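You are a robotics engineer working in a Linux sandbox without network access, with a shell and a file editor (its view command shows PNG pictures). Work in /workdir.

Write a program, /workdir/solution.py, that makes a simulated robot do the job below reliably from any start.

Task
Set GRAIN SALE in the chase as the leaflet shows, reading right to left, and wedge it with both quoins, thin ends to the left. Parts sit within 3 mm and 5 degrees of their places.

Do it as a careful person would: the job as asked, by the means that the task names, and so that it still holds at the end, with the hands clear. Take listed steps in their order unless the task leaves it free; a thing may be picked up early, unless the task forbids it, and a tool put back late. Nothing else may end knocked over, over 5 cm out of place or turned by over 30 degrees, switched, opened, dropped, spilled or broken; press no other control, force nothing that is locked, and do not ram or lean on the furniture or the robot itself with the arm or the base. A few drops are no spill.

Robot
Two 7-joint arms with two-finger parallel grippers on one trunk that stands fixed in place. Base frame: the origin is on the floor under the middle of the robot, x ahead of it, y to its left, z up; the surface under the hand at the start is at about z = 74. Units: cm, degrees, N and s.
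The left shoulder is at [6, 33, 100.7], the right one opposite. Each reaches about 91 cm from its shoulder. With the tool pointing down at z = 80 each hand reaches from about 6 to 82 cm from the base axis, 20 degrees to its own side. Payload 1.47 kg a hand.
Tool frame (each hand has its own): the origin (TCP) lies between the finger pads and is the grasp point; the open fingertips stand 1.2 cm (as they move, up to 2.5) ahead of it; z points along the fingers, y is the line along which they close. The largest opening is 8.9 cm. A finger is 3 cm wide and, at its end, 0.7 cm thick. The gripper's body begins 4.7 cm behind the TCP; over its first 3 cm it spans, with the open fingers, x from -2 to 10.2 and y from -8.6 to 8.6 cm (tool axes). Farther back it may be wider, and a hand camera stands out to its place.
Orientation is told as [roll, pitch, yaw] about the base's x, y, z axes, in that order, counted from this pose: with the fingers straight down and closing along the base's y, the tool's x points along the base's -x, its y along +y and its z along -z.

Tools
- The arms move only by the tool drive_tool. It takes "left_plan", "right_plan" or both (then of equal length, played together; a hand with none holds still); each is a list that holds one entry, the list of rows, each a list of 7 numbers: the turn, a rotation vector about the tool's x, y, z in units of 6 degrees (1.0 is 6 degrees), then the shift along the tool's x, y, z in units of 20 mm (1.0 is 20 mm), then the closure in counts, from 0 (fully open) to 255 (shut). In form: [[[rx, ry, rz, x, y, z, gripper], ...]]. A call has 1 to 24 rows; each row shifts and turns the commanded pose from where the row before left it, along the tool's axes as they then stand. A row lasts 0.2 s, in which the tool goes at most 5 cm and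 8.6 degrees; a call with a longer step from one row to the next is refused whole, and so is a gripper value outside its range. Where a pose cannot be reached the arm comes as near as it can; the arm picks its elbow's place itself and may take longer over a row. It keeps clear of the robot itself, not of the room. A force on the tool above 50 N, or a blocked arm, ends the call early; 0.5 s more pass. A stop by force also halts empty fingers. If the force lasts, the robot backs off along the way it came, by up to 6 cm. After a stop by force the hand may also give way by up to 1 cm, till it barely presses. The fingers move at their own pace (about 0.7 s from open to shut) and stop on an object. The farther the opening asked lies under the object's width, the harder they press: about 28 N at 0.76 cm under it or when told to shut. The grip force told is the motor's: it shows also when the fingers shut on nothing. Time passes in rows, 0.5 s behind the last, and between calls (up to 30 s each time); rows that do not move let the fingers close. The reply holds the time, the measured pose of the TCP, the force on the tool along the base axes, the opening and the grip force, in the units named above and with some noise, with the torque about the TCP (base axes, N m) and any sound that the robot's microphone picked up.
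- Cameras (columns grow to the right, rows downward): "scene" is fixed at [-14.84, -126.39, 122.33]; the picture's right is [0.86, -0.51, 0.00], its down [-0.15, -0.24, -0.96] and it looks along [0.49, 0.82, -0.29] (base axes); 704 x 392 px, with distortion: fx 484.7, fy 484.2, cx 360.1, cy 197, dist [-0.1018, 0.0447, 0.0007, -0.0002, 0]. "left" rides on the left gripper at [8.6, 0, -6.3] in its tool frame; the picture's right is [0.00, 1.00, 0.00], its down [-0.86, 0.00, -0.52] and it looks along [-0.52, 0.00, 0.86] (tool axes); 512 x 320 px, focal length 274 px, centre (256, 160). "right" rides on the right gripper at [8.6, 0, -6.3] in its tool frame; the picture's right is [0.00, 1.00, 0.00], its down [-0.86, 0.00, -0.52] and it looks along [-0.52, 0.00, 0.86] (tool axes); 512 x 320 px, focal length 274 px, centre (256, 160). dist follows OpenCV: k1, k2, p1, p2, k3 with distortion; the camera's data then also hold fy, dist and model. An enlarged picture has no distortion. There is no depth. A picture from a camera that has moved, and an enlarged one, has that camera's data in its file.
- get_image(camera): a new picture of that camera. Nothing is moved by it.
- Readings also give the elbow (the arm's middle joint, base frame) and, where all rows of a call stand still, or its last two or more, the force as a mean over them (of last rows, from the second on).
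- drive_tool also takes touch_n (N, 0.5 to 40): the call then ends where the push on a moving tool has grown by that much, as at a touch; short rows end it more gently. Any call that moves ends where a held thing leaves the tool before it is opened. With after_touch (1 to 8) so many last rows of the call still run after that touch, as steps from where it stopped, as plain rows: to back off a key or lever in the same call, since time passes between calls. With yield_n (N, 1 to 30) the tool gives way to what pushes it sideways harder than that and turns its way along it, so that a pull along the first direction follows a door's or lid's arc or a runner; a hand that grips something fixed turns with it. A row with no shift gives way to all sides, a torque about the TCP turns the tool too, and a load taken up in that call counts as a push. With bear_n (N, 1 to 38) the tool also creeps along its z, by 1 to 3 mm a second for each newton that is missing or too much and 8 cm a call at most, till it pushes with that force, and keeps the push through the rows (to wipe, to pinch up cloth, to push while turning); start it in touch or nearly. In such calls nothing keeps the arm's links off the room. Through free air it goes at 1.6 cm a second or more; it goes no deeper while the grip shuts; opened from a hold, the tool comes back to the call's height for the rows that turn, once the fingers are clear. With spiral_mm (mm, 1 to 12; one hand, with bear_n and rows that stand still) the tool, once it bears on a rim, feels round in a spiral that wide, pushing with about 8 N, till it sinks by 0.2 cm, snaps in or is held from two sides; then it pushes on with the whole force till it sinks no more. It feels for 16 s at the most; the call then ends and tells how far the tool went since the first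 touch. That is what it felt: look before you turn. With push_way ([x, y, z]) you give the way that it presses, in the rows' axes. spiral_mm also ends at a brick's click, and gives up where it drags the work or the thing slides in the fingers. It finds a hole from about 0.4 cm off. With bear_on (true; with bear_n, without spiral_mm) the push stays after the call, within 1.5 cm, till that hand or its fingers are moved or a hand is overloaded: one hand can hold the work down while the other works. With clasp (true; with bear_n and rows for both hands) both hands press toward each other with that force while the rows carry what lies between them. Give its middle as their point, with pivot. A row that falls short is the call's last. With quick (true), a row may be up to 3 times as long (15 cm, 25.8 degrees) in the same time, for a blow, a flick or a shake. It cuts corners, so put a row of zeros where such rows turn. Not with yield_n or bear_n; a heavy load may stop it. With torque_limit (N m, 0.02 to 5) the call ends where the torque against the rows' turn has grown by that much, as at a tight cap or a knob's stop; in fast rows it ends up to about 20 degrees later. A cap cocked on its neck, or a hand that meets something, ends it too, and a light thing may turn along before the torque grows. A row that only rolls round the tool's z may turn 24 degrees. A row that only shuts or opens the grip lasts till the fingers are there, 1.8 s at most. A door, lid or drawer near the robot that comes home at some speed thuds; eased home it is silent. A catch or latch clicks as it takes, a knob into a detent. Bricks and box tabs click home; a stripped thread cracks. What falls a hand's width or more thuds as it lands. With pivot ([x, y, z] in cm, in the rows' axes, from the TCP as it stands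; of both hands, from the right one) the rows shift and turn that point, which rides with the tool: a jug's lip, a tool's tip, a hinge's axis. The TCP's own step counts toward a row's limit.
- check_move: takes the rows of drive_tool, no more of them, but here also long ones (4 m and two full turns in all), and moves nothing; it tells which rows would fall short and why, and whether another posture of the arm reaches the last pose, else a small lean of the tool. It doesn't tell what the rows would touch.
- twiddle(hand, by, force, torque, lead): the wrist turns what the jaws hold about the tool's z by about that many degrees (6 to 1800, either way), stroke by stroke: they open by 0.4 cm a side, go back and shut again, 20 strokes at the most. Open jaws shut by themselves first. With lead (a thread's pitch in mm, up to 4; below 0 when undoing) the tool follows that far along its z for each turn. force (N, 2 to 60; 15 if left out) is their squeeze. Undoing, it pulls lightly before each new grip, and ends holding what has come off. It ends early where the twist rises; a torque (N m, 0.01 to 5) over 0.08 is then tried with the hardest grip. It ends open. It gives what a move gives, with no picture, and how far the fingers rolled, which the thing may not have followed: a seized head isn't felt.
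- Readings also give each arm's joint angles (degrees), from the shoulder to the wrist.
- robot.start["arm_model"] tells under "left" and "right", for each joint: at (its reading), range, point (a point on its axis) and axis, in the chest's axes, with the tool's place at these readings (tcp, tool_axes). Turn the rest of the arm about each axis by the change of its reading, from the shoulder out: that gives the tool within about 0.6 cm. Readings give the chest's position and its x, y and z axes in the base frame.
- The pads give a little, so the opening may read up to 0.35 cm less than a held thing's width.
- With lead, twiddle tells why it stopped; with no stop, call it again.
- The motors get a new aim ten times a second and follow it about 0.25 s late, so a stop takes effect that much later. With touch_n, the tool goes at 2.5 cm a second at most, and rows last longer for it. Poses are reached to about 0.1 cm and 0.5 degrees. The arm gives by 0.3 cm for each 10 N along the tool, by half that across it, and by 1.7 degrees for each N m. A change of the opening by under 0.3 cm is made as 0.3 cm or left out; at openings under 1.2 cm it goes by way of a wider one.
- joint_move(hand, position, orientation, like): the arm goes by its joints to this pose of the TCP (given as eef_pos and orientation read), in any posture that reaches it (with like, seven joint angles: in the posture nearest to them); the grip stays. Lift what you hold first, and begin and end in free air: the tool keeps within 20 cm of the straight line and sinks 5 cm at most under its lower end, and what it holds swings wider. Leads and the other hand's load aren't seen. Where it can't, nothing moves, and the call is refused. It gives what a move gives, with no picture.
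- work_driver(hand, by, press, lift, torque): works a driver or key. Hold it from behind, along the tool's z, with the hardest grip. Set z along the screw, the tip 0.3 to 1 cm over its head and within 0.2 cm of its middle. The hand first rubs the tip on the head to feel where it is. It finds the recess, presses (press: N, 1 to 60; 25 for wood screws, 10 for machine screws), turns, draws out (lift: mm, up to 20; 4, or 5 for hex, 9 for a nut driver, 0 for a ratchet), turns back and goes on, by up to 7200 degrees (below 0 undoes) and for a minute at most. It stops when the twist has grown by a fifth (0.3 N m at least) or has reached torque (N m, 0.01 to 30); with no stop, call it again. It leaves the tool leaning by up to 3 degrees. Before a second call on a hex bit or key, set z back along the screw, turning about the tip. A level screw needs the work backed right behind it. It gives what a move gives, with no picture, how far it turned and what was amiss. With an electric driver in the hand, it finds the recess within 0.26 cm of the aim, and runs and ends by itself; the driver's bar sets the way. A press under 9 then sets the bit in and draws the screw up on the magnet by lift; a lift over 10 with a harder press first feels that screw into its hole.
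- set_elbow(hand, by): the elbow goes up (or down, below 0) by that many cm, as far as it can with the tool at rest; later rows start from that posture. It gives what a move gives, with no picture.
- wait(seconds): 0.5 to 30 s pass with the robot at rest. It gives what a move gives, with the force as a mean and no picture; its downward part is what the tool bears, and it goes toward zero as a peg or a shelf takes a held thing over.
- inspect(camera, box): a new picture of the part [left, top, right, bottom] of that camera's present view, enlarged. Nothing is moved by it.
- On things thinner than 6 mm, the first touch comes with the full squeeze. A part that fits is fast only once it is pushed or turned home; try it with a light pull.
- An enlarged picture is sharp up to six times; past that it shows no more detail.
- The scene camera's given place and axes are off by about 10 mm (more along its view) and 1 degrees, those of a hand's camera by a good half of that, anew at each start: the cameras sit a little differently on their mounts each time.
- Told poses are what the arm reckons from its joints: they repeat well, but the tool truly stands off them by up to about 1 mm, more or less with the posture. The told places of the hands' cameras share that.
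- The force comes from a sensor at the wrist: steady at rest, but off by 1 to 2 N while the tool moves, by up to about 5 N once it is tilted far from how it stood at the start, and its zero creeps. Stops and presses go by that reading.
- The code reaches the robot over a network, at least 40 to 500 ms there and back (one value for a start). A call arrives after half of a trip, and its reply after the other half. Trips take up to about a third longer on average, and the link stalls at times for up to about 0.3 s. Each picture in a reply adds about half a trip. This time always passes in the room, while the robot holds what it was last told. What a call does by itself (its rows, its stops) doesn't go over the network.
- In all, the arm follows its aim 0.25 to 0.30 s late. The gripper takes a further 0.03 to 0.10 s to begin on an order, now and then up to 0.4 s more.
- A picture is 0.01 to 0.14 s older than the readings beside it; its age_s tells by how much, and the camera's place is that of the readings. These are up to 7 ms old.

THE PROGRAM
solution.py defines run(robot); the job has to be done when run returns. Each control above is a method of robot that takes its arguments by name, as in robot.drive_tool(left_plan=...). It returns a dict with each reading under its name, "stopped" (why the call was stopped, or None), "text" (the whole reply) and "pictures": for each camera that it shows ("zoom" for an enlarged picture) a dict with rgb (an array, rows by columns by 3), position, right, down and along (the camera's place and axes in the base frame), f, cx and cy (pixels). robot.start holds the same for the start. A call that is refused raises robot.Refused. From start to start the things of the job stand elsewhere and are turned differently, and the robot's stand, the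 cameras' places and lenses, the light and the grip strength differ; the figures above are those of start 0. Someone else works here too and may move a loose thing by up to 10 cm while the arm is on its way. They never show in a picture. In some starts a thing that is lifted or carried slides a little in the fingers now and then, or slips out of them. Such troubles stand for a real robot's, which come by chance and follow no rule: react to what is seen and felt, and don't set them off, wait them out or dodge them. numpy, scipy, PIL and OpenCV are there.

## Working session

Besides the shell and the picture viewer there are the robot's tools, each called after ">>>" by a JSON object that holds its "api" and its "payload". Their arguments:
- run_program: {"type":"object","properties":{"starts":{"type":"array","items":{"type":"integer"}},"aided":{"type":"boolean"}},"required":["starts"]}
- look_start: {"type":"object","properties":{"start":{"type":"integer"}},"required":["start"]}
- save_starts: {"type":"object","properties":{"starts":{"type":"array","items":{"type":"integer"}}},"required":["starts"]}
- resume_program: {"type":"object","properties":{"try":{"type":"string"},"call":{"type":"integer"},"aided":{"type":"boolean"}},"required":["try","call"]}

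Start 0 reads:
time: 0.0
left_eef_pos: [37.73, 10.47, 106.89]
left_orientation: [0.1, -0.1, 0.1]
left_wrist_force: [0.0, 0.0, 0.0]
left_ft_torque: [0.0, 0.0, 0.0]
left_gripper_width: 8.89
left_gripper_force: 0.1
left_joint angles: [44.0, -17.6, -7.3, 118.0, -2.3, 79.5, -142.5]
left_elbow: [3.59, 36.2, 130.2]
right_eef_pos: [40.13, -23.04, 104.85]
right_orientation: [0.0, -0.1, 0.0]
right_wrist_force: [0.0, 0.0, 0.0]
right_ft_torque: [0.0, 0.0, 0.0]
right_gripper_width: 8.89
right_gripper_force: 0.0
right_joint angles: [76.7, -38.1, -44.8, 125.5, -25.9, 84.2, -138.5]
right_elbow: [6.09, -48.59, 126.11]
chest position: [0.02, 0.01, 100.69]
chest axes: [[1.0, 0.0004, 0.0], [-0.0004, 1.0, 0.0], [0.0, 0.0, 1.0]]
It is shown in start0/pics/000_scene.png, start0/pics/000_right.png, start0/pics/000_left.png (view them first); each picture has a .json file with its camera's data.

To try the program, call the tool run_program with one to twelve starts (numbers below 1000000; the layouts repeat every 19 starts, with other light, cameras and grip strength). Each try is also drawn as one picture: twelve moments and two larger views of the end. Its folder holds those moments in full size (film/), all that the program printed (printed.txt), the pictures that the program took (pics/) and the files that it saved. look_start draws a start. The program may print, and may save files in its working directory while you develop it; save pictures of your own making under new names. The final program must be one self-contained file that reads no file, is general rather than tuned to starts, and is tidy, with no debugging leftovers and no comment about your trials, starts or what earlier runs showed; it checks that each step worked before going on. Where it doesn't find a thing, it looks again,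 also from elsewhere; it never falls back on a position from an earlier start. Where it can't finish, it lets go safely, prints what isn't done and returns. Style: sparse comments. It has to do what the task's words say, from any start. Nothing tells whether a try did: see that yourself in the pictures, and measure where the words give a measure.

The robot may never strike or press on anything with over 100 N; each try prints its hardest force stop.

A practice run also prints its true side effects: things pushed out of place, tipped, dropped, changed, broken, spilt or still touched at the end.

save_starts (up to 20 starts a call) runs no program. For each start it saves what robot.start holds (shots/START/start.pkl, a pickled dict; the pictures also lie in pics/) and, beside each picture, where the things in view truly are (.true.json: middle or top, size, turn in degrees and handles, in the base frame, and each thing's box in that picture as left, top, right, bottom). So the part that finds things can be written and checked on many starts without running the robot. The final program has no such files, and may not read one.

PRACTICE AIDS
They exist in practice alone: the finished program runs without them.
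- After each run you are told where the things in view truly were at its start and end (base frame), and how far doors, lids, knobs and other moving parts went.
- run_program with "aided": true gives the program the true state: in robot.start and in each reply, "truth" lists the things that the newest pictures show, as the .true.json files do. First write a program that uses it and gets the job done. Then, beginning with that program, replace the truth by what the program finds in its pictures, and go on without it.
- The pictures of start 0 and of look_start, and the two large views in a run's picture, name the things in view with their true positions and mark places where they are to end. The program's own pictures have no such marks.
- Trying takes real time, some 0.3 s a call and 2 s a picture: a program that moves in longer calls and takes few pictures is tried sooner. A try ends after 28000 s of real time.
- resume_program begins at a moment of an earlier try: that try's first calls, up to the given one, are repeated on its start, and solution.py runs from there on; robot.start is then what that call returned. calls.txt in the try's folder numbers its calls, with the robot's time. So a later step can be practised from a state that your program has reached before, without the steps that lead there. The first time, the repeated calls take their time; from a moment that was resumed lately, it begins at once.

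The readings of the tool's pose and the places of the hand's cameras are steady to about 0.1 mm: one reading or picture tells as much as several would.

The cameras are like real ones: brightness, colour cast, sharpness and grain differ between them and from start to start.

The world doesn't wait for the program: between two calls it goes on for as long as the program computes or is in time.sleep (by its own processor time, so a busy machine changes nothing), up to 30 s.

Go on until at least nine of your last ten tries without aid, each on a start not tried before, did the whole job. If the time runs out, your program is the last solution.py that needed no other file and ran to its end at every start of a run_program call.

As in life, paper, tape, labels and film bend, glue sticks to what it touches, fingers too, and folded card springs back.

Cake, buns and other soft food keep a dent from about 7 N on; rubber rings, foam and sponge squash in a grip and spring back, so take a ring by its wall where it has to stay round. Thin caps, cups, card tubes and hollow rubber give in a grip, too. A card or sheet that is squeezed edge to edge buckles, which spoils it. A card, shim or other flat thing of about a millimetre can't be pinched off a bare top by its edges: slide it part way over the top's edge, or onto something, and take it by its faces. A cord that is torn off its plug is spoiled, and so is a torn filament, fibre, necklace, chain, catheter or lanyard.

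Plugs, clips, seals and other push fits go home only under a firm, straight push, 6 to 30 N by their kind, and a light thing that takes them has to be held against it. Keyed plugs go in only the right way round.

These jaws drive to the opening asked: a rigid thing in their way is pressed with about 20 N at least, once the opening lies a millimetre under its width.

```bash
cd /workdir; ls -laR . | head -50; cat start0/pics/*.json; nproc; free -g; python3 -c "import cv2, scipy, numpy; print(cv2.__version__, scipy.__version__, numpy.__version__)"; pip list 2>/dev/null
```

```text
.:
total 16
drwxr-xr-x  4 agent agent 4096 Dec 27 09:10 .
drwxr-xr-x 22 root  root  4096 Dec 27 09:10 ..
drwxr-xr-x  2 agent agent 4096 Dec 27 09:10 pics
drwxr-xr-x  3 agent agent 4096 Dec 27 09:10 start0

./pics:
total 8
drwxr-xr-x 2 agent agent 4096 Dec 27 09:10 .
drwxr-xr-x 4 agent agent 4096 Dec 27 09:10 ..

./start0:
total 12
drwxr-xr-x 3 agent agent 4096 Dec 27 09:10 .
drwxr-xr-x 4 agent agent 4096 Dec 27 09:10 ..
drwxr-xr-x 2 agent agent 4096 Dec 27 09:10 pics

./start0/pics:
total 848
drwxr-xr-x 2 agent agent   4096 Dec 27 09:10 .
drwxr-xr-x 3 agent agent   4096 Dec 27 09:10 ..
-rw-r--r-- 1 agent agent    191 Jan  1  1970 000_left.json
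-rw-r--r-- 1 agent agent 233256 Jan  1  1970 000_left.png
-rw-r--r-- 1 agent agent    194 Jan  1  1970 000_right.json
-rw-r--r-- 1 agent agent 240351 Jan  1  1970 000_right.png
-rw-r--r-- 1 agent agent    278 Jan  1  1970 000_scene.json
-rw-r--r-- 1 agent agent 370722 Jan  1  1970 000_scene.png
{"position": [29.09, 10.3, 113.11], "right": [-0.0005, 1.0, 0.0015], "down": [0.8554, -0.0003, 0.518], "along": [0.518, 0.0016, -0.8554], "f": 274.0, "cx": 256.0, "cy": 160.0, "age_s": 0.137}{"position": [31.5, -23.11, 111.15], "right": [0.0006, 1.0, 0.0002], "down": [0.8553, -0.0007, 0.5182], "along": [0.5182, -0.0002, -0.8553], "f": 274.0, "cx": 256.0, "cy": 160.0, "age_s": 0.107}{"position": [-14.84, -126.39, 122.33], "right": [0.8573, -0.5148, 0.0], "down": [-0.1469, -0.2446, -0.9584], "along": [0.4935, 0.8217, -0.2853], "f": 484.7, "cx": 360.1, "cy": 197.0, "fy": 484.2, "dist": [-0.1018, 0.0447, 0.0007, -0.0002, 0], "model": "radial", "age_s": 0.123}2
               total        used        free      shared  buff/cache   available
Mem:               3           0           3           0           0           3
Swap:              0           0           0
4.12.0 1.16.1 2.3.5
```

View /workdir/start0/pics/000_scene.png

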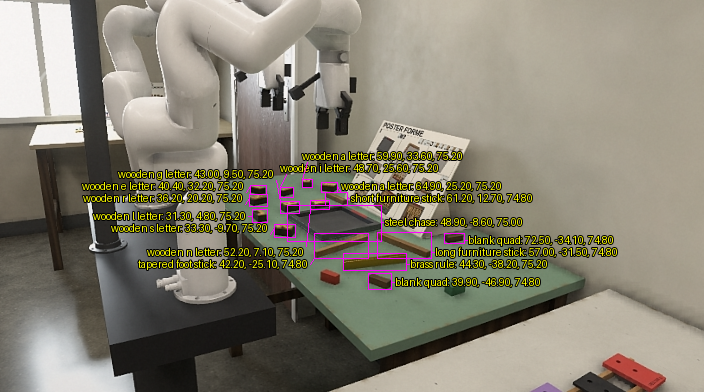

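View /workdir/start0/pics/000_right.png

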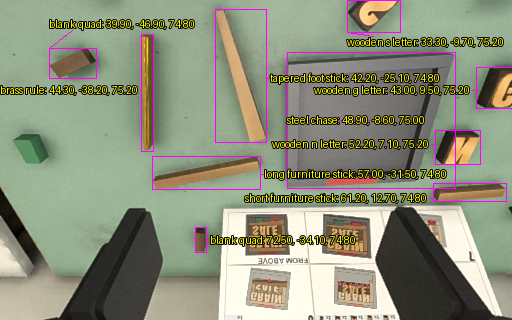

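View /workdir/start0/pics/000_left.png

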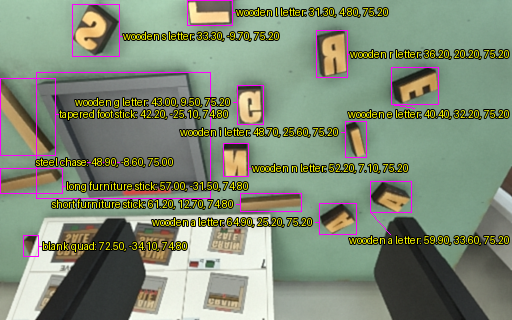

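>>> {"api": "save_starts", "payload": {"starts": [0,1,2,3,4,5,6,7,8,9,10,11,12,13,14,15,16,17,18]}}

```text
shots/0: start.pkl, pics/000_scene.true.json, pics/000_right.true.json, pics/000_left.true.json
shots/1: start.pkl, pics/000_scene.true.json, pics/000_right.true.json, pics/000_left.true.json
shots/2: start.pkl, pics/000_scene.true.json, pics/000_right.true.json, pics/000_left.true.json
shots/3: start.pkl, pics/000_scene.true.json, pics/000_right.true.json, pics/000_left.true.json
shots/4: start.pkl, pics/000_scene.true.json, pics/000_right.true.json, pics/000_left.true.json
shots/5: start.pkl, pics/000_scene.true.json, pics/000_right.true.json, pics/000_left.true.json
shots/6: start.pkl, pics/000_scene.true.json, pics/000_right.true.json, pics/000_left.true.json
shots/7: start.pkl, pics/000_scene.true.json, pics/000_right.true.json, pics/000_left.true.json
shots/8: start.pkl, pics/000_scene.true.json, pics/000_right.true.json, pics/000_left.true.json
shots/9: start.pkl, pics/000_scene.true.json, pics/000_right.true.json, pics/000_left.true.json
shots/10: start.pkl, pics/000_scene.true.json, pics/000_right.true.json, pics/000_left.true.json
shots/11: start.pkl, pics/000_scene.true.json, pics/000_right.true.json, pics/000_left.true.json
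shots/12: start.pkl, pics/000_scene.true.json, pics/000_right.true.json, pics/000_left.true.json
shots/13: start.pkl, pics/000_scene.true.json, pics/000_right.true.json, pics/000_left.true.json
shots/14: start.pkl, pics/000_scene.true.json, pics/000_right.true.json, pics/000_left.true.json
shots/15: start.pkl, pics/000_scene.true.json, pics/000_right.true.json, pics/000_left.true.json
shots/16: start.pkl, pics/000_scene.true.json, pics/000_right.true.json, pics/000_left.true.json
shots/17: start.pkl, pics/000_scene.true.json, pics/000_right.true.json, pics/000_left.true.json
shots/18: start.pkl, pics/000_scene.true.json, pics/000_right.true.json, pics/000_left.true.json
```

>>> {"api": "look_start", "payload": {"start": 1}}

```text
time: 0.0
left_eef_pos: [48.16, 23.1, 100.42]
left_orientation: [0.0, -0.1, 0.0]
left_wrist_force: [0.0, 0.0, 0.0]
left_ft_torque: [0.0, 0.0, 0.0]
left_gripper_width: 8.87
left_gripper_force: 0.0
left_joint angles: [92.1, -27.4, -67.4, 118.6, -26.2, 74.2, -145.2]
left_elbow: [11.3, 44.51, 127.6]
right_eef_pos: [49.76, -18.98, 98.02]
right_orientation: [0.0, 0.0, 0.0]
right_wrist_force: [0.0, 0.0, 0.0]
right_ft_torque: [0.0, 0.0, 0.0]
right_gripper_width: 8.87
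right_gripper_force: 0.1
right_joint angles: [14.6, -2.4, 3.1, 117.5, 0.1, 64.9, -162.3]
right_elbow: [9.8, -31.71, 130.2]
chest position: [-0.0, -0.01, 100.71]
chest axes: [[1.0, 0.0, 0.0], [0.0, 1.0, 0.0], [0.0, 0.0, 1.0]]
pictures: runs/002_start1/pics/000_scene.png, runs/002_start1/pics/000_right.png, runs/002_start1/pics/000_left.png
```

```bash
cd /workdir; ls shots/0 shots/0/pics; for c in scene right left; do python3 -c "
import json;d=json.load(open('shots/0/pics/000_$c.true.json'))
print(type(d))
for x in (d if isinstance(d,list) else d.items()): print(x)
"; done; python3 -c "
import pickle;d=pickle.load(open('shots/0/start.pkl','rb'))
for k,v in d.items():
    if k!='pictures': print(k,v)
for k,v in d['pictures'].items(): print(k,{a:(b if a!='rgb' else b.shape) for a,b in v.items()})
"
```

```text
shots/0:
pics
start.pkl

shots/0/pics:
000_left.json
000_left.png
000_left.true.json
000_right.json
000_right.png
000_right.true.json
000_scene.json
000_scene.png
000_scene.true.json
<class 'dict'>
('time_s', 0.0)
('things', [{'name': 'steel chase', 'centre': [48.9, -8.6, 75.0], 'size': [20.5, 19.4, 2.0], 'yaw': -87.0, 'tilt': 0, 'foot_top_z': [74.0, 76.0], 'box': [287, 205, 381, 241]}, {'name': 'long furniture stick', 'centre': [57.0, -31.5, 74.8], 'size': [17.4, 1.7, 1.6], 'yaw': -77.0, 'tilt': 0, 'foot_top_z': [74.0, 75.6], 'box': [377, 232, 431, 258]}, {'name': 'short furniture stick', 'centre': [61.2, 12.7, 74.8], 'size': [1.7, 10.7, 1.6], 'yaw': -175.0, 'tilt': 0, 'foot_top_z': [74.0, 75.6], 'box': [325, 192, 347, 205]}, {'name': 'brass rule', 'centre': [44.3, -38.2, 75.2], 'size': [15.7, 0.8, 2.3], 'yaw': 169.0, 'tilt': 0, 'foot_top_z': [74.0, 76.3], 'box': [343, 253, 406, 270]}, {'name': 'wooden g letter', 'centre': [43.0, 9.5, 75.2], 'size': [3.4, 5.0, 2.3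], 'yaw': -87.0, 'tilt': 0, 'foot_top_z': [74.0, 76.3], 'box': [280, 201, 299, 213]}, {'name': 'wooden r letter', 'centre': [36.2, 20.2, 75.2], 'size': [3.2, 5.0, 2.3], 'yaw': 102.0, 'tilt': 0, 'foot_top_z': [74.0, 76.3], 'box': [249, 194, 267, 206]}, {'name': 'wooden a letter', 'centre': [64.9, 25.2, 75.2], 'size': [3.6, 5.0, 2.3], 'yaw': -138.0, 'tilt': 0, 'foot_top_z': [74.0, 76.3], 'box': [321, 182, 337, 192]}, {'name': 'wooden i letter', 'centre': [48.7, 25.6, 75.2], 'size': [1.6, 5.0, 2.3], 'yaw': 112.0, 'tilt': 0, 'foot_top_z': [74.0, 76.3], 'box': [280, 187, 293, 197]}, {'name': 'wooden n letter', 'centre': [52.2, 7.1, 75.2], 'size': [3.8, 5.0, 2.3], 'yaw': -90.0, 'tilt': 0, 'foot_top_z': [74.0, 76.3], 'box': [310, 200, 329, 209]}, {'name': 'blank quad', 'centre': [39.9, -46.9, 74.8], 'size': [1.8, 5.0, 1.6], 'yaw': 21.0, 'tilt': 0, 'foot_top_z': [74.0, 75.6], 'box': [368, 273, 391, 289]}, {'name': 'wooden s letter', 'centre': [33.3, -9.7, 75.2], 'size': [3.0, 5.0, 2.3], 'yaw': -131.0, 'tilt': 0, 'foot_top_z': [74.0, 76.3], 'box': [274, 224, 295, 237]}, {'name': 'wooden a letter', 'centre': [59.9, 33.6, 75.2], 'size': [3.6, 5.0, 2.3], 'yaw': 155.0, 'tilt': 0, 'foot_top_z': [74.0, 76.3], 'box': [302, 179, 312, 187]}, {'name': 'wooden l letter', 'centre': [31.3, 4.8, 75.2], 'size': [2.6, 5.0, 2.3], 'yaw': 1.0, 'tilt': 0, 'foot_top_z': [74.0, 76.3], 'box': [252, 209, 267, 222]}, {'name': 'wooden e letter', 'centre': [40.4, 32.2, 75.2], 'size': [2.8, 5.0, 2.3], 'yaw': -155.0, 'tilt': 0, 'foot_top_z': [74.0, 76.3], 'box': [250, 185, 266, 194]}, {'name': 'blank quad', 'centre': [72.5, -34.1, 74.8], 'size': [1.8, 5.0, 1.6], 'yaw': -95.0, 'tilt': 0, 'foot_top_z': [74.0, 75.6], 'box': [444, 233, 464, 243]}, {'name': 'tapered foot stick', 'centre': [42.2, -25.1, 74.8], 'size':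 [17.4, 2.4, 1.6], 'yaw': -167.0, 'tilt': 0, 'foot_top_z': [74.0, 75.6], 'box': [314, 233, 368, 258]}])
<class 'dict'>
('time_s', 0.0)
('things', [{'name': 'steel chase', 'centre': [48.9, -8.6, 75.0], 'size': [20.5, 19.4, 2.0], 'yaw': -87.0, 'tilt': 0, 'foot_top_z': [74.0, 76.0], 'box': [287, 52, 455, 188]}, {'name': 'long furniture stick', 'centre': [57.0, -31.5, 74.8], 'size': [17.4, 1.7, 1.6], 'yaw': -77.0, 'tilt': 0, 'foot_top_z': [74.0, 75.6], 'box': [152, 156, 260, 189]}, {'name': 'short furniture stick', 'centre': [61.2, 12.7, 74.8], 'size': [1.7, 10.7, 1.6], 'yaw': -175.0, 'tilt': 0, 'foot_top_z': [74.0, 75.6], 'box': [433, 183, 506, 201]}, {'name': 'brass rule', 'centre': [44.3, -38.2, 75.2], 'size': [15.7, 0.8, 2.3], 'yaw': 169.0, 'tilt': 0, 'foot_top_z': [74.0, 76.3], 'box': [141, 34, 153, 151]}, {'name': 'wooden g letter', 'centre': [43.0, 9.5, 75.2], 'size': [3.4, 5.0, 2.3], 'yaw': -87.0, 'tilt': 0, 'foot_top_z': [74.0, 76.3], 'box': [476, 67, 512, 108]}, {'name': 'wooden r letter', 'centre': [36.2, 20.2, 75.2], 'size': [3.2, 5.0, 2.3], 'yaw': 102.0, 'tilt': 0, 'foot_top_z': [74.0, 76.3]}, {'name': 'wooden a letter', 'centre': [64.9, 25.2, 75.2], 'size': [3.6, 5.0, 2.3], 'yaw': -138.0, 'tilt': 0, 'foot_top_z': [74.0, 76.3]}, {'name': 'wooden i letter', 'centre': [48.7, 25.6, 75.2], 'size': [1.6, 5.0, 2.3], 'yaw': 112.0, 'tilt': 0, 'foot_top_z': [74.0, 76.3]}, {'name': 'wooden n letter', 'centre': [52.2, 7.1, 75.2], 'size': [3.8, 5.0, 2.3], 'yaw': -90.0, 'tilt': 0, 'foot_top_z': [74.0, 76.3], 'box': [435, 130, 480, 164]}, {'name': 'blank quad', 'centre': [39.9, -46.9, 74.8], 'size': [1.8, 5.0, 1.6], 'yaw': 21.0, 'tilt': 0, 'foot_top_z': [74.0, 75.6], 'box': [49, 48, 96, 78]}, {'name': 'wooden s letter', 'centre': [33.3, -9.7, 75.2], 'size': [3.0, 5.0, 2.3], 'yaw':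 -131.0, 'tilt': 0, 'foot_top_z': [74.0, 76.3], 'box': [347, 0, 400, 32]}, {'name': 'wooden a letter', 'centre': [59.9, 33.6, 75.2], 'size': [3.6, 5.0, 2.3], 'yaw': 155.0, 'tilt': 0, 'foot_top_z': [74.0, 76.3]}, {'name': 'wooden l letter', 'centre': [31.3, 4.8, 75.2], 'size': [2.6, 5.0, 2.3], 'yaw': 1.0, 'tilt': 0, 'foot_top_z': [74.0, 76.3]}, {'name': 'wooden e letter', 'centre': [40.4, 32.2, 75.2], 'size': [2.8, 5.0, 2.3], 'yaw': -155.0, 'tilt': 0, 'foot_top_z': [74.0, 76.3]}, {'name': 'blank quad', 'centre': [72.5, -34.1, 74.8], 'size': [1.8, 5.0, 1.6], 'yaw': -95.0, 'tilt': 0, 'foot_top_z': [74.0, 75.6], 'box': [195, 227, 206, 252]}, {'name': 'tapered foot stick', 'centre': [42.2, -25.1, 74.8], 'size': [17.4, 2.4, 1.6], 'yaw': -167.0, 'tilt': 0, 'foot_top_z': [74.0, 75.6], 'box': [215, 9, 266, 142]}])
<class 'dict'>
('time_s', 0.0)
('things', [{'name': 'steel chase', 'centre': [48.9, -8.6, 75.0], 'size': [20.5, 19.4, 2.0], 'yaw': -87.0, 'tilt': 0, 'foot_top_z': [74.0, 76.0], 'box': [36, 72, 210, 198]}, {'name': 'long furniture stick', 'centre': [57.0, -31.5, 74.8], 'size': [17.4, 1.7, 1.6], 'yaw': -77.0, 'tilt': 0, 'foot_top_z': [74.0, 75.6], 'box': [0, 168, 62, 193]}, {'name': 'short furniture stick', 'centre': [61.2, 12.7, 74.8], 'size': [1.7, 10.7, 1.6], 'yaw': -175.0, 'tilt': 0, 'foot_top_z': [74.0, 75.6], 'box': [240, 193, 301, 211]}, {'name': 'brass rule', 'centre': [44.3, -38.2, 75.2], 'size': [15.7, 0.8, 2.3], 'yaw': 169.0, 'tilt': 0, 'foot_top_z': [74.0, 76.3]}, {'name': 'wooden g letter', 'centre': [43.0, 9.5, 75.2], 'size': [3.4, 5.0, 2.3], 'yaw': -87.0, 'tilt': 0, 'foot_top_z': [74.0, 76.3], 'box': [237, 85, 263, 124]}, {'name': 'wooden r letter', 'centre': [36.2, 20.2, 75.2], 'size': [3.2, 5.0, 2.3], 'yaw': 102.0, 'tilt': 0, 'foot_top_z': [74.0, 76.3], 'box':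 [316, 30, 347, 77]}, {'name': 'wooden a letter', 'centre': [64.9, 25.2, 75.2], 'size': [3.6, 5.0, 2.3], 'yaw': -138.0, 'tilt': 0, 'foot_top_z': [74.0, 76.3], 'box': [319, 203, 356, 234]}, {'name': 'wooden i letter', 'centre': [48.7, 25.6, 75.2], 'size': [1.6, 5.0, 2.3], 'yaw': 112.0, 'tilt': 0, 'foot_top_z': [74.0, 76.3], 'box': [345, 121, 366, 157]}, {'name': 'wooden n letter', 'centre': [52.2, 7.1, 75.2], 'size': [3.8, 5.0, 2.3], 'yaw': -90.0, 'tilt': 0, 'foot_top_z': [74.0, 76.3], 'box': [223, 143, 248, 176]}, {'name': 'blank quad', 'centre': [39.9, -46.9, 74.8], 'size': [1.8, 5.0, 1.6], 'yaw': 21.0, 'tilt': 0, 'foot_top_z': [74.0, 75.6]}, {'name': 'wooden s letter', 'centre': [33.3, -9.7, 75.2], 'size': [3.0, 5.0, 2.3], 'yaw': -131.0, 'tilt': 0, 'foot_top_z': [74.0, 76.3], 'box': [72, 4, 119, 56]}, {'name': 'wooden a letter', 'centre': [59.9, 33.6, 75.2], 'size': [3.6, 5.0, 2.3], 'yaw': 155.0, 'tilt': 0, 'foot_top_z': [74.0, 76.3], 'box': [370, 181, 411, 212]}, {'name': 'wooden l letter', 'centre': [31.3, 4.8, 75.2], 'size': [2.6, 5.0, 2.3], 'yaw': 1.0, 'tilt': 0, 'foot_top_z': [74.0, 76.3], 'box': [187, 0, 232, 25]}, {'name': 'wooden e letter', 'centre': [40.4, 32.2, 75.2], 'size': [2.8, 5.0, 2.3], 'yaw': -155.0, 'tilt': 0, 'foot_top_z': [74.0, 76.3], 'box': [391, 67, 438, 104]}, {'name': 'blank quad', 'centre': [72.5, -34.1, 74.8], 'size': [1.8, 5.0, 1.6], 'yaw': -95.0, 'tilt': 0, 'foot_top_z': [74.0, 75.6], 'box': [23, 235, 38, 256]}, {'name': 'tapered foot stick', 'centre': [42.2, -25.1, 74.8], 'size': [17.4, 2.4, 1.6], 'yaw': -167.0, 'tilt': 0, 'foot_top_z': [74.0, 75.6], 'box': [0, 78, 55, 155]}])
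stopped None
text time: 0.0
left_eef_pos: [37.73, 10.47, 106.89]
left_orientation: [0.1, -0.1, 0.1]
left_wrist_force: [0.0, 0.0, 0.0]
left_ft_torque: [0.0, 0.0, 0.0]
left_gripper_width: 8.89
left_gripper_force: 0.1
left_joint angles: [44.0, -17.6, -7.3, 118.0, -2.3, 79.5, -142.5]
left_elbow: [3.59, 36.2, 130.2]
right_eef_pos: [40.13, -23.04, 104.85]
right_orientation: [0.0, -0.1, 0.0]
right_wrist_force: [0.0, 0.0, 0.0]
right_ft_torque: [0.0, 0.0, 0.0]
right_gripper_width: 8.89
right_gripper_force: 0.0
right_joint angles: [76.7, -38.1, -44.8, 125.5, -25.9, 84.2, -138.5]
right_elbow: [6.09, -48.59, 126.11]
chest position: [0.02, 0.01, 100.69]
chest axes: [[1.0, 0.0004, 0.0], [-0.0004, 1.0, 0.0], [0.0, 0.0, 1.0]]
time 0.0
left_eef_pos [37.73, 10.47, 106.89]
left_orientation [0.1, -0.1, 0.1]
left_wrist_force [0.0, 0.0, 0.0]
left_ft_torque [0.0, 0.0, 0.0]
left_gripper_width 8.89
left_gripper_force 0.1
left_joint angles [44.0, -17.6, -7.3, 118.0, -2.3, 79.5, -142.5]
left_elbow [3.59, 36.2, 130.2]
right_eef_pos [40.13, -23.04, 104.85]
right_orientation [0.0, -0.1, 0.0]
right_wrist_force [0.0, 0.0, 0.0]
right_ft_torque [0.0, 0.0, 0.0]
right_gripper_width 8.89
right_gripper_force 0.0
right_joint angles [76.7, -38.1, -44.8, 125.5, -25.9, 84.2, -138.5]
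right_elbow [6.09, -48.59, 126.11]
chest position [0.02, 0.01, 100.69]
chest axes [[1.0, 0.0004, 0.0], [-0.0004, 1.0, 0.0], [0.0, 0.0, 1.0]]
arm_model {'left': {'at': [44.02, -17.6, -7.27, 117.99, -2.31, 79.48, -142.45], 'range': [[-175.0, 175.0], [-116.0, 118.0], [-175.0, 175.0], [-3.0, 181.0], [-175.0, 175.0], [-95.0, 178.0], [-175.0, 175.0]], 'point': [[6.0, 33.0, 0.0], [6.0, 33.0, 0.0], [-0.37, 39.16, 27.93], [3.66, 36.18, 29.5], [31.68, 15.06, 30.87], [31.68, 15.06, 30.87], [37.72, 10.45, 21.17]], 'axis': [[0.0, 0.0, -1.0], [0.6949, 0.7191, 0.0], [0.2174, -0.2101, -0.9532], [0.6026, 0.7971, -0.0382], [-0.7801, 0.5985, 0.1824], [0.6089, 0.7932, 0.0013], [-0.0009, -0.001, 1.0]], 'slides': [False, False, False, False, False, False, False], 'tcp': [37.73, 10.46, 6.19], 'tool_axes': [[-1.0, -0.0007, -0.0009], [-0.0007, 1.0, 0.001], [0.0009, 0.001, -1.0]]}, 'right': {'at': [76.69, -38.05, -44.79, 125.5, -25.94, 84.15, -138.48], 'range': [[-175.0, 175.0], [-116.0, 118.0], [-175.0, 175.0], [-3.0, 181.0], [-175.0, 175.0], [-95.0, 178.0], [-175.0, 175.0]], 'point': [[6.0, -33.0, 0.0], [6.0, -33.0, 0.0], [1.84, -50.57, 23.07], [6.12, -48.57, 25.37], [34.41, -28.07, 28.84], [34.41, -28.07, 28.84], [40.12, -23.03, 19.14]], 'axis': [[0.0, 0.0, 1.0], [-0.9731, 0.2302, 0.0], [-0.1419, -0.5998, 0.7875], [-0.5629, 0.7033, 0.4342], [0.7453, 0.659, -0.1012], [-0.6625, 0.749, -0.0011], [0.0012, -0.0004, -1.0]], 'slides': [False, False, False, False, False, False, False], 'tcp': [40.14, -23.04, 4.16], 'tool_axes': [[-1.0, 0.0005, -0.0012], [0.0005, 1.0, -0.0004], [0.0012, -0.0004, -1.0]]}}
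scene {'position': array([ -14.84, -126.39,  122.33]), 'right': array([ 0.8573, -0.5148,  0.    ]), 'down': array([-0.1469, -0.2446, -0.9584]), 'along': array([ 0.4935,  0.8217, -0.2853]), 'f': 484.7, 'cx': 360.1, 'cy': 197.0, 'fy': 484.2, 'dist': array([-0.1018,  0.0447,  0.0007, -0.0002,  0.    ]), 'model': 'radial', 'age_s': 0.123, 'rgb': (392, 704, 3)}
right {'position': array([ 31.5 , -23.11, 111.15]), 'right': array([6.e-04, 1.e+00, 2.e-04]), 'down': array([ 8.553e-01, -7.000e-04,  5.182e-01]), 'along': array([ 5.182e-01, -2.000e-04, -8.553e-01]), 'f': 274.0, 'cx': 256.0, 'cy': 160.0, 'age_s': 0.107, 'rgb': (320, 512, 3)}
left {'position': array([ 29.09,  10.3 , 113.11]), 'right': array([-5.0e-04,  1.0e+00,  1.5e-03]), 'down': array([ 8.554e-01, -3.000e-04,  5.180e-01]), 'along': array([ 0.518 ,  0.0016, -0.8554]), 'f': 274.0, 'cx': 256.0, 'cy': 160.0, 'age_s': 0.137, 'rgb': (320, 512, 3)}
```

View /workdir/runs/002_start1/pics/000_scene.png

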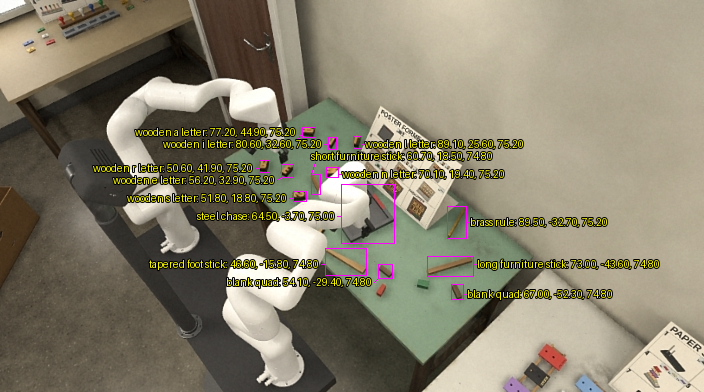

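View /workdir/runs/002_start1/pics/000_right.png

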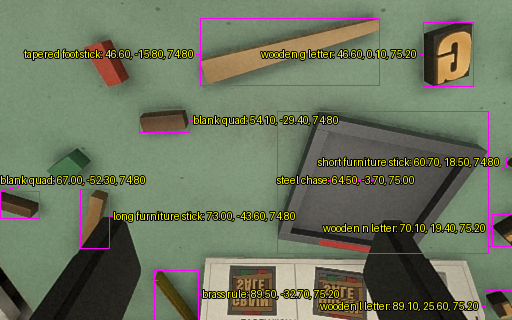

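```bash
cd /workdir; cat > lay.py <<'E'
import json,pickle,numpy as np
for s in range(19):
    th={}
    best=None
    for c in ['scene','left','right']:
        d=json.load(open(f'shots/{s}/pics/000_{c}.true.json'))
        if best is None or len(d['things'])>len(best): best=d['things']
    st=pickle.load(open(f'shots/{s}/start.pkl','rb'))
    print('==',s,len(best),st['left_eef_pos'],st['right_eef_pos'],st['left_orientation'],st['right_orientation'],st['pictures']['scene']['position'], st['chest position'])
    print('   ',' | '.join(f"{t['name'].replace('wooden ','').replace(' letter','').replace(' furniture stick','')} {t['centre']} {t['yaw']}" + (f" {t['size']}" if s<3 else '') for t in best))
E
python3 lay.py
```

```text
== 0 16 [37.73, 10.47, 106.89] [40.13, -23.04, 104.85] [0.1, -0.1, 0.1] [0.0, -0.1, 0.0] [ -14.84 -126.39  122.33] [0.02, 0.01, 100.69]
    steel chase [48.9, -8.6, 75.0] -87.0 [20.5, 19.4, 2.0] | long [57.0, -31.5, 74.8] -77.0 [17.4, 1.7, 1.6] | short [61.2, 12.7, 74.8] -175.0 [1.7, 10.7, 1.6] | brass rule [44.3, -38.2, 75.2] 169.0 [15.7, 0.8, 2.3] | g [43.0, 9.5, 75.2] -87.0 [3.4, 5.0, 2.3] | r [36.2, 20.2, 75.2] 102.0 [3.2, 5.0, 2.3] | a [64.9, 25.2, 75.2] -138.0 [3.6, 5.0, 2.3] | i [48.7, 25.6, 75.2] 112.0 [1.6, 5.0, 2.3] | n [52.2, 7.1, 75.2] -90.0 [3.8, 5.0, 2.3] | blank quad [39.9, -46.9, 74.8] 21.0 [1.8, 5.0, 1.6] | s [33.3, -9.7, 75.2] -131.0 [3.0, 5.0, 2.3] | a [59.9, 33.6, 75.2] 155.0 [3.6, 5.0, 2.3] | l [31.3, 4.8, 75.2] 1.0 [2.6, 5.0, 2.3] | e [40.4, 32.2, 75.2] -155.0 [2.8, 5.0, 2.3] | blank quad [72.5, -34.1, 74.8] -95.0 [1.8, 5.0, 1.6] | tapered foot stick [42.2, -25.1, 74.8] -167.0 [17.4, 2.4, 1.6]
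== 1 16 [48.16, 23.1, 100.42] [49.76, -18.98, 98.02] [0.0, -0.1, 0.0] [0.0, 0.0, 0.0] [ -6.69 -88.34 229.64] [-0.0, -0.01, 100.71]
    steel chase [64.5, -3.7, 75.0] -101.0 [20.5, 19.4, 2.0] | long [73.0, -43.6, 74.8] -25.0 [17.4, 1.7, 1.6] | short [60.7, 18.5, 74.8] -19.0 [1.7, 10.7, 1.6] | brass rule [89.5, -32.7, 75.2] -163.0 [15.7, 0.8, 2.3] | g [46.6, 0.1, 75.2] 109.0 [3.4, 5.0, 2.3] | r [50.6, 41.9, 75.2] 132.0 [3.2, 5.0, 2.3] | a [44.9, 9.9, 75.2] -90.0 [3.6, 5.0, 2.3] | i [80.6, 32.6, 75.2] 117.0 [1.6, 5.0, 2.3] | n [70.1, 19.4, 75.2] 52.0 [3.8, 5.0, 2.3] | blank quad [67.0, -52.3, 74.8] 155.0 [1.8, 5.0, 1.6] | s [51.8, 18.8, 75.2] 56.0 [3.0, 5.0, 2.3] | a [77.2, 44.9, 75.2] -142.0 [3.6, 5.0, 2.3] | l [89.1, 25.6, 75.2] 128.0 [2.6, 5.0, 2.3] | e [56.2, 32.9, 75.2] 108.0 [2.8, 5.0, 2.3] | blank quad [54.1, -29.4, 74.8] 6.0 [1.8, 5.0, 1.6] | tapered foot stick [46.6, -15.8, 74.8] 103.0 [17.4, 2.4, 1.6]
== 2 16 [41.07, 35.77, 108.9] [46.26, -0.18, 107.26] [-0.1, 0.0, -0.1] [0.0, 0.0, 0.0] [ 15.13 -66.49 147.58] [0.01, 0.02, 100.71]
    steel chase [45.2, 10.9, 75.0] -44.0 [20.5, 19.4, 2.0] | long [65.0, -17.5, 74.8] -84.0 [17.4, 1.7, 1.6] | short [62.9, 53.0, 74.8] -14.0 [1.7, 10.7, 1.6] | brass rule [60.6, -15.7, 75.2] 94.0 [15.7, 0.8, 2.3] | g [66.9, 33.3, 75.2] -91.0 [3.4, 5.0, 2.3] | r [46.6, 48.0, 75.2] -28.0 [3.2, 5.0, 2.3] | a [50.5, 39.0, 75.2] -83.0 [3.6, 5.0, 2.3] | i [64.1, 18.6, 75.2] 32.0 [1.6, 5.0, 2.3] | n [74.7, 39.5, 75.2] 96.0 [3.8, 5.0, 2.3] | blank quad [43.4, -20.7, 74.8] -134.0 [1.8, 5.0, 1.6] | s [42.0, 38.8, 75.2] 136.0 [3.0, 5.0, 2.3] | a [52.7, 31.4, 75.2] -20.0 [3.6, 5.0, 2.3] | l [34.3, 35.5, 75.2] -140.0 [2.6, 5.0, 2.3] | e [64.1, 11.1, 75.2] -104.0 [2.8, 5.0, 2.3] | blank quad [56.4, -37.8, 74.8] 146.0 [1.8, 5.0, 1.6] | tapered foot stick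 [51.9, -13.9, 74.8] 71.0 [17.4, 2.4, 1.6]
== 3 16 [43.0, 17.15, 102.91] [42.82, -17.49, 100.63] [0.0, 0.0, 0.1] [0.1, 0.0, 0.0] [   0.73 -108.83  218.32] [-0.0, 0.01, 100.69]
    steel chase [64.9, -5.2, 75.0] -98.0 | long [78.0, -38.6, 74.8] 165.0 | short [45.5, 17.7, 74.8] -132.0 | brass rule [74.5, -45.2, 75.2] 7.0 | g [80.4, 28.2, 75.2] 7.0 | r [72.2, 21.1, 75.2] -91.0 | a [61.4, 14.4, 75.2] 158.0 | i [67.6, 41.3, 75.2] 29.0 | n [56.8, 32.1, 75.2] -84.0 | blank quad [54.0, -23.9, 74.8] 23.0 | s [70.4, 12.4, 75.2] -27.0 | a [73.1, 34.7, 75.2] -93.0 | l [45.5, -5.1, 75.2] -141.0 | e [49.2, 4.4, 75.2] 76.0 | blank quad [72.7, -30.8, 74.8] -36.0 | tapered foot stick [47.8, -23.3, 74.8] 94.0
== 4 16 [45.52, 24.33, 103.06] [44.42, -12.93, 103.37] [0.0, 0.0, 0.0] [0.0, 0.0, 0.0] [ 15.85 -67.75 150.46] [-0.0, -0.01, 100.7]
    steel chase [61.1, -0.5, 75.0] -172.0 | long [71.9, -38.4, 74.8] -57.0 | short [76.3, 38.5, 74.8] -149.0 | brass rule [64.0, -22.1, 75.2] -93.0 | g [49.4, 18.1, 75.2] -83.0 | r [82.8, 25.4, 75.2] 146.0 | a [53.6, 35.3, 75.2] 125.0 | i [64.0, 18.5, 75.2] 90.0 | n [52.0, 27.6, 75.2] -166.0 | blank quad [69.3, -15.7, 74.8] -98.0 | s [40.6, -4.0, 75.2] 38.0 | a [62.3, 43.1, 75.2] -1.0 | l [74.5, 29.3, 75.2] 131.0 | e [40.6, 7.1, 75.2] -87.0 | blank quad [41.3, -11.9, 74.8] 150.0 | tapered foot stick [51.2, -23.5, 74.8] 174.0
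== 5 16 [41.42, 20.65, 106.27] [44.59, -12.53, 103.5] [0.0, 0.0, 0.0] [0.0, 0.0, 0.0] [ 24.41  73.77 144.21] [0.0, 0.01, 100.71]
    steel chase [58.7, 3.0, 75.0] -90.0 | long [56.0, -17.4, 74.8] -118.0 | short [76.2, 40.2, 74.8] -118.0 | brass rule [65.9, -18.2, 75.2] -107.0 | g [53.3, 18.4, 75.2] -38.0 | r [65.2, 23.7, 75.2] 32.0 | a [41.7, 13.4, 75.2] 85.0 | i [54.3, 26.5, 75.2] -76.0 | n [46.1, 23.8, 75.2] 0.0 | blank quad [39.7, -23.0, 74.8] 79.0 | s [42.8, -6.4, 75.2] 138.0 | a [70.4, 32.4, 75.2] 165.0 | l [49.7, 33.8, 75.2] 30.0 | e [62.1, 35.7, 75.2] -48.0 | blank quad [67.9, -36.8, 74.8] 42.0 | tapered foot stick [46.4, -21.1, 74.8] 89.0
== 6 16 [41.74, 19.93, 108.57] [43.29, -16.45, 106.69] [0.0, 0.0, 0.0] [-0.1, 0.0, -0.1] [  2.63  76.63 142.18] [-0.01, -0.01, 100.71]
    steel chase [63.7, -2.0, 75.0] -90.0 | long [50.9, -44.1, 74.8] 169.0 | short [48.2, 25.7, 74.8] -64.0 | brass rule [49.6, -32.0, 75.2] 73.0 | g [43.5, 17.9, 75.2] -68.0 | r [70.2, 31.0, 75.2] 9.0 | a [51.5, 41.2, 75.2] -156.0 | i [45.0, 9.6, 75.2] -147.0 | n [69.6, 40.1, 75.2] 158.0 | blank quad [44.0, -8.4, 74.8] 4.0 | s [54.4, 18.0, 75.2] -169.0 | a [77.7, 47.8, 75.2] 17.0 | l [61.1, 22.0, 75.2] -61.0 | e [66.3, 13.1, 75.2] 62.0 | blank quad [48.2, 2.2, 74.8] 46.0 | tapered foot stick [50.7, -13.9, 74.8] -86.0
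== 7 16 [37.87, 26.49, 107.85] [44.14, -13.96, 98.25] [0.0, 0.0, 0.0] [0.0, 0.0, 0.0] [ 12.4  -95.73 172.91] [-0.0, 0.02, 100.69]
    steel chase [55.0, -1.6, 75.0] 0.0 | long [66.9, -41.4, 74.8] -26.0 | short [62.9, 24.8, 74.8] -7.0 | brass rule [60.4, -24.9, 75.2] -93.0 | g [74.2, 40.6, 75.2] 165.0 | r [56.2, 43.3, 75.2] -123.0 | a [47.3, 29.0, 75.2] 70.0 | i [65.6, 12.0, 75.2] 129.0 | n [75.9, 29.0, 75.2] 179.0 | blank quad [41.0, -9.1, 74.8] -161.0 | s [39.9, 16.6, 75.2] -146.0 | a [39.5, 33.2, 75.2] 129.0 | l [55.2, 13.9, 75.2] -149.0 | e [50.5, -19.5, 75.2] 100.0 | blank quad [69.3, -31.3, 74.8] 80.0 | tapered foot stick [41.4, -28.1, 74.8] 67.0
== 8 16 [40.51, 22.37, 108.82] [43.23, -16.58, 102.27] [0.0, 0.0, 0.0] [0.0, 0.0, 0.1] [  6.2   74.75 116.49] [-0.0, -0.02, 100.7]
    steel chase [48.1, -8.3, 75.0] -89.0 | long [47.5, -53.4, 74.8] -151.0 | short [32.8, 30.7, 74.8] 27.0 | brass rule [57.5, -34.8, 75.2] 174.0 | g [41.7, 19.4, 75.2] 82.0 | r [72.3, 15.9, 75.2] 64.0 | a [41.1, 8.7, 75.2] 133.0 | i [27.9, 13.5, 75.2] -153.0 | n [51.2, 24.0, 75.2] -67.0 | blank quad [29.8, -19.7, 74.8] -78.0 | s [49.2, 7.4, 75.2] -39.0 | a [51.4, 37.1, 75.2] 1.0 | l [63.4, 14.4, 75.2] -119.0 | e [64.7, 30.7, 75.2] 82.0 | blank quad [30.5, -4.5, 74.8] -128.0 | tapered foot stick [37.9, -36.6, 74.8] 80.0
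== 9 16 [40.77, 21.96, 107.1] [45.52, -8.31, 99.3] [0.1, 0.0, 0.1] [0.0, 0.0, 0.1] [ 28.04 -74.82 141.73] [-0.01, -0.01, 100.69]
    steel chase [59.5, 1.1, 75.0] -78.0 | long [80.7, -28.1, 74.8] -145.0 | short [76.7, 31.3, 74.8] -104.0 | brass rule [65.8, -23.4, 75.2] -92.0 | g [69.7, 40.2, 75.2] -71.0 | r [59.0, 53.2, 75.2] -67.0 | a [37.6, 0.1, 75.2] 1.0 | i [84.3, 39.1, 75.2] -116.0 | n [64.9, 20.9, 75.2] -126.0 | blank quad [41.3, -28.1, 74.8] 108.0 | s [42.1, 24.6, 75.2] 56.0 | a [41.5, 11.9, 75.2] -144.0 | l [46.1, 35.6, 75.2] 152.0 | e [56.4, 23.2, 75.2] 35.0 | blank quad [63.6, -43.4, 74.8] 70.0 | tapered foot stick [54.0, -17.5, 74.8] -26.0
== 10 16 [40.59, 34.68, 106.65] [46.28, -0.05, 100.51] [0.0, 0.0, 0.0] [0.0, 0.0, 0.0] [ 20.97 -20.78 185.72] [-0.01, 0.0, 100.69]
    steel chase [53.7, 8.0, 75.0] -90.0 | long [74.7, -24.7, 74.8] 55.0 | short [55.7, 60.8, 74.8] -144.0 | brass rule [55.8, -13.1, 75.2] -97.0 | g [36.4, 43.1, 75.2] -139.0 | r [51.9, 44.5, 75.2] 86.0 | a [47.1, 23.9, 75.2] -84.0 | i [38.0, 50.9, 75.2] -127.0 | n [44.1, 38.2, 75.2] 61.0 | blank quad [44.9, -42.3, 74.8] 161.0 | s [59.6, 26.5, 75.2] -61.0 | a [59.8, 48.1, 75.2] 96.0 | l [56.7, 37.5, 75.2] -119.0 | e [36.3, 1.7, 75.2] -76.0 | blank quad [39.9, 15.9, 74.8] -112.0 | tapered foot stick [41.0, -19.9, 74.8] 61.0
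== 11 16 [40.59, 35.16, 105.71] [38.5, -6.97, 107.19] [0.0, -0.1, 0.0] [0.0, 0.0, 0.0] [ 13.73 -95.03 170.83] [-0.01, 0.0, 100.7]
    steel chase [63.6, 10.9, 75.0] -180.0 | long [75.4, -29.5, 74.8] 82.0 | short [59.0, 40.8, 74.8] -24.0 | brass rule [65.9, -11.9, 75.2] 95.0 | g [49.9, 51.4, 75.2] -127.0 | r [47.4, 19.3, 75.2] -76.0 | a [49.6, 25.8, 75.2] -70.0 | i [46.3, 32.3, 75.2] 46.0 | n [45.9, 2.2, 75.2] 7.0 | blank quad [60.6, -25.9, 74.8] 132.0 | s [51.6, 39.8, 75.2] 113.0 | a [59.3, 30.9, 75.2] -87.0 | l [77.2, 44.6, 75.2] -71.0 | e [66.6, 28.2, 75.2] -23.0 | blank quad [47.7, -26.7, 74.8] -174.0 | tapered foot stick [54.3, -15.1, 74.8] 7.0
== 12 16 [44.17, 26.74, 99.57] [44.4, -13.02, 104.42] [-0.1, 0.0, 0.1] [0.0, 0.0, 0.1] [ 10.74 -73.87 152.69] [-0.0, 0.01, 100.69]
    steel chase [61.5, -8.6, 75.0] -91.0 | long [73.8, -40.5, 74.8] -45.0 | short [73.1, 36.4, 74.8] -156.0 | brass rule [63.1, -29.0, 75.2] 80.0 | g [57.7, 33.3, 75.2] 62.0 | r [75.3, 24.4, 75.2] -45.0 | a [50.0, 10.0, 75.2] 56.0 | i [45.5, 44.9, 75.2] 48.0 | n [65.7, 24.6, 75.2] 177.0 | blank quad [45.7, -16.1, 74.8] -115.0 | s [54.4, -25.5, 75.2] 17.0 | a [59.6, 11.5, 75.2] -172.0 | l [41.9, 19.9, 75.2] -159.0 | e [43.6, 30.1, 75.2] 29.0 | blank quad [45.4, -28.0, 74.8] 142.0 | tapered foot stick [42.7, -41.0, 74.8] -76.0
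== 13 16 [40.49, 22.46, 108.52] [49.06, -6.51, 104.45] [0.0, -0.1, 0.1] [0.0, 0.0, 0.1] [ -0.4   68.5  200.48] [-0.02, 0.0, 100.72]
    steel chase [57.1, 1.1, 75.0] -169.0 | long [53.6, -28.5, 74.8] 173.0 | short [54.2, 54.7, 74.8] 155.0 | brass rule [40.4, -22.0, 75.2] -80.0 | g [64.1, 40.7, 75.2] 142.0 | r [61.7, 49.5, 75.2] -23.0 | a [53.6, 29.1, 75.2] -157.0 | i [52.2, 38.0, 75.2] -32.0 | n [64.4, 22.6, 75.2] -122.0 | blank quad [73.9, -30.4, 74.8] 146.0 | s [39.4, 25.6, 75.2] 8.0 | a [73.0, 47.7, 75.2] -132.0 | l [49.1, 21.3, 75.2] -170.0 | e [41.6, 49.6, 75.2] 26.0 | blank quad [69.3, -17.2, 74.8] -120.0 | tapered foot stick [39.4, -1.7, 74.8] -73.0
== 14 16 [39.62, 23.9, 106.04] [44.5, -12.48, 98.12] [0.0, 0.0, -0.1] [0.0, 0.0, 0.2] [ -0.    75.61 145.43] [0.01, -0.0, 100.7]
    steel chase [48.8, 2.0, 75.0] -90.0 | long [61.1, -16.3, 74.8] 91.0 | short [48.9, 40.0, 74.8] 25.0 | brass rule [53.6, -19.3, 75.2] -120.0 | g [54.3, 20.6, 75.2] 159.0 | r [33.3, 40.0, 75.2] 53.0 | a [33.5, -7.4, 75.2] 176.0 | i [30.7, 9.6, 75.2] 126.0 | n [41.5, 45.3, 75.2] -12.0 | blank quad [35.9, 3.3, 74.8] 0.0 | s [60.2, 44.7, 75.2] 86.0 | a [35.5, 33.6, 75.2] 96.0 | l [30.9, 20.3, 75.2] -29.0 | e [49.6, 28.4, 75.2] 122.0 | blank quad [30.6, 0.5, 74.8] 85.0 | tapered foot stick [37.7, -24.7, 74.8] -44.0
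== 15 16 [48.4, 42.95, 100.89] [39.13, -2.55, 107.49] [0.0, 0.0, -0.1] [0.0, 0.1, -0.2] [   1.83 -109.55  203.1 ] [0.01, -0.0, 100.7]
    steel chase [65.3, 11.1, 75.0] 78.0 | long [75.6, -28.6, 74.8] 177.0 | short [51.9, 63.0, 74.8] -71.0 | brass rule [73.6, -11.1, 75.2] -113.0 | g [50.5, 45.7, 75.2] 174.0 | r [76.6, 61.4, 75.2] -164.0 | a [74.0, 42.6, 75.2] 79.0 | i [62.6, 41.8, 75.2] -103.0 | n [70.0, 34.7, 75.2] -101.0 | blank quad [47.5, 11.8, 74.8] 4.0 | s [77.5, 53.9, 75.2] 138.0 | a [59.3, 51.5, 75.2] 122.0 | l [61.7, 28.3, 75.2] 5.0 | e [45.2, 23.0, 75.2] -11.0 | blank quad [49.8, -19.5, 74.8] -86.0 | tapered foot stick [51.7, -10.6, 74.8] 156.0
== 16 16 [40.91, 21.62, 103.99] [42.23, -19.08, 101.55] [0.0, 0.0, 0.0] [-0.1, 0.0, 0.1] [ 20.17  -9.12 185.85] [-0.0, 0.01, 100.7]
    steel chase [50.9, -5.8, 75.0] -97.0 | long [70.1, -40.3, 74.8] 70.0 | short [59.6, 38.3, 74.8] 142.0 | brass rule [28.8, -31.6, 75.2] 99.0 | g [45.1, 37.2, 75.2] 130.0 | r [31.1, 28.3, 75.2] 86.0 | a [46.9, 20.8, 75.2] 58.0 | i [26.7, -2.7, 75.2] 171.0 | n [50.2, 12.6, 75.2] -62.0 | blank quad [36.6, -6.9, 74.8] 178.0 | s [55.5, 20.9, 75.2] -97.0 | a [30.4, 18.2, 75.2] 145.0 | l [56.8, 27.6, 75.2] -170.0 | e [31.3, 6.3, 75.2] -23.0 | blank quad [31.6, -14.6, 74.8] -85.0 | tapered foot stick [50.1, -29.6, 74.8] -177.0
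== 17 16 [41.72, 20.04, 101.72] [44.16, -14.06, 103.28] [0.0, 0.0, 0.0] [0.0, -0.1, 0.0] [  -5.13 -109.38  124.22] [0.01, -0.0, 100.69]
    steel chase [52.7, 1.0, 75.0] -10.0 | long [81.7, -27.4, 74.8] 59.0 | short [83.4, 37.9, 74.8] -128.0 | brass rule [51.0, -23.5, 75.2] -5.0 | g [70.1, 31.6, 75.2] 171.0 | r [65.9, 44.0, 75.2] -170.0 | a [53.5, 33.9, 75.2] 71.0 | i [46.2, 33.7, 75.2] 6.0 | n [69.7, -4.8, 75.2] 75.0 | blank quad [73.1, -16.8, 74.8] -87.0 | s [77.7, 56.3, 75.2] 82.0 | a [49.7, 25.9, 75.2] 18.0 | l [67.1, 24.1, 75.2] -121.0 | e [55.8, 43.6, 75.2] 18.0 | blank quad [64.8, -43.1, 74.8] 106.0 | tapered foot stick [48.8, -37.0, 74.8] 104.0
== 18 16 [41.8, 31.28, 105.23] [38.5, -7.26, 105.31] [-0.1, 0.1, 0.1] [0.0, 0.0, 0.1] [ 15.54 -94.45 177.38] [0.01, -0.0, 100.7]
    steel chase [57.9, 3.8, 75.0] -116.0 | long [57.1, -21.4, 74.8] -91.0 | short [84.1, 50.4, 74.8] 125.0 | brass rule [68.4, -23.8, 75.2] 32.0 | g [49.7, 48.3, 75.2] 6.0 | r [72.7, 31.0, 75.2] -52.0 | a [48.3, 32.9, 75.2] -137.0 | i [62.9, 22.1, 75.2] 23.0 | n [85.9, 29.7, 75.2] -6.0 | blank quad [65.3, -38.0, 74.8] -14.0 | s [70.4, 41.5, 75.2] -166.0 | a [56.3, 30.2, 75.2] 21.0 | l [61.1, 40.3, 75.2] -9.0 | e [74.8, 22.6, 75.2] -148.0 | blank quad [73.7, -14.0, 74.8] 17.0 | tapered foot stick [52.4, -24.3, 74.8] -86.0
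```

```bash
cd /workdir; cat > mont.py <<'E'
import pickle,numpy as np,cv2
ims=[]
for s in range(19):
    st=pickle.load(open(f'shots/{s}/start.pkl','rb'))
    im=st['pictures']['scene']['rgb'].copy()
    im=cv2.resize(im,(704,392))
    cv2.putText(im,str(s),(10,30),0,1,(255,0,0),2)
    ims.append(im)
ims.append(ims[0]*0)
for k in range(0,20,6):
    g=ims[k:k+6]
    while len(g)<6:g.append(ims[0]*0)
    cv2.imwrite(f'/tmp/m{k}.png',np.vstack([np.hstack(g[i:i+2]) for i in (0,2,4)])[...,::-1])
E
python3 mont.py
```

```text
(no output)
```

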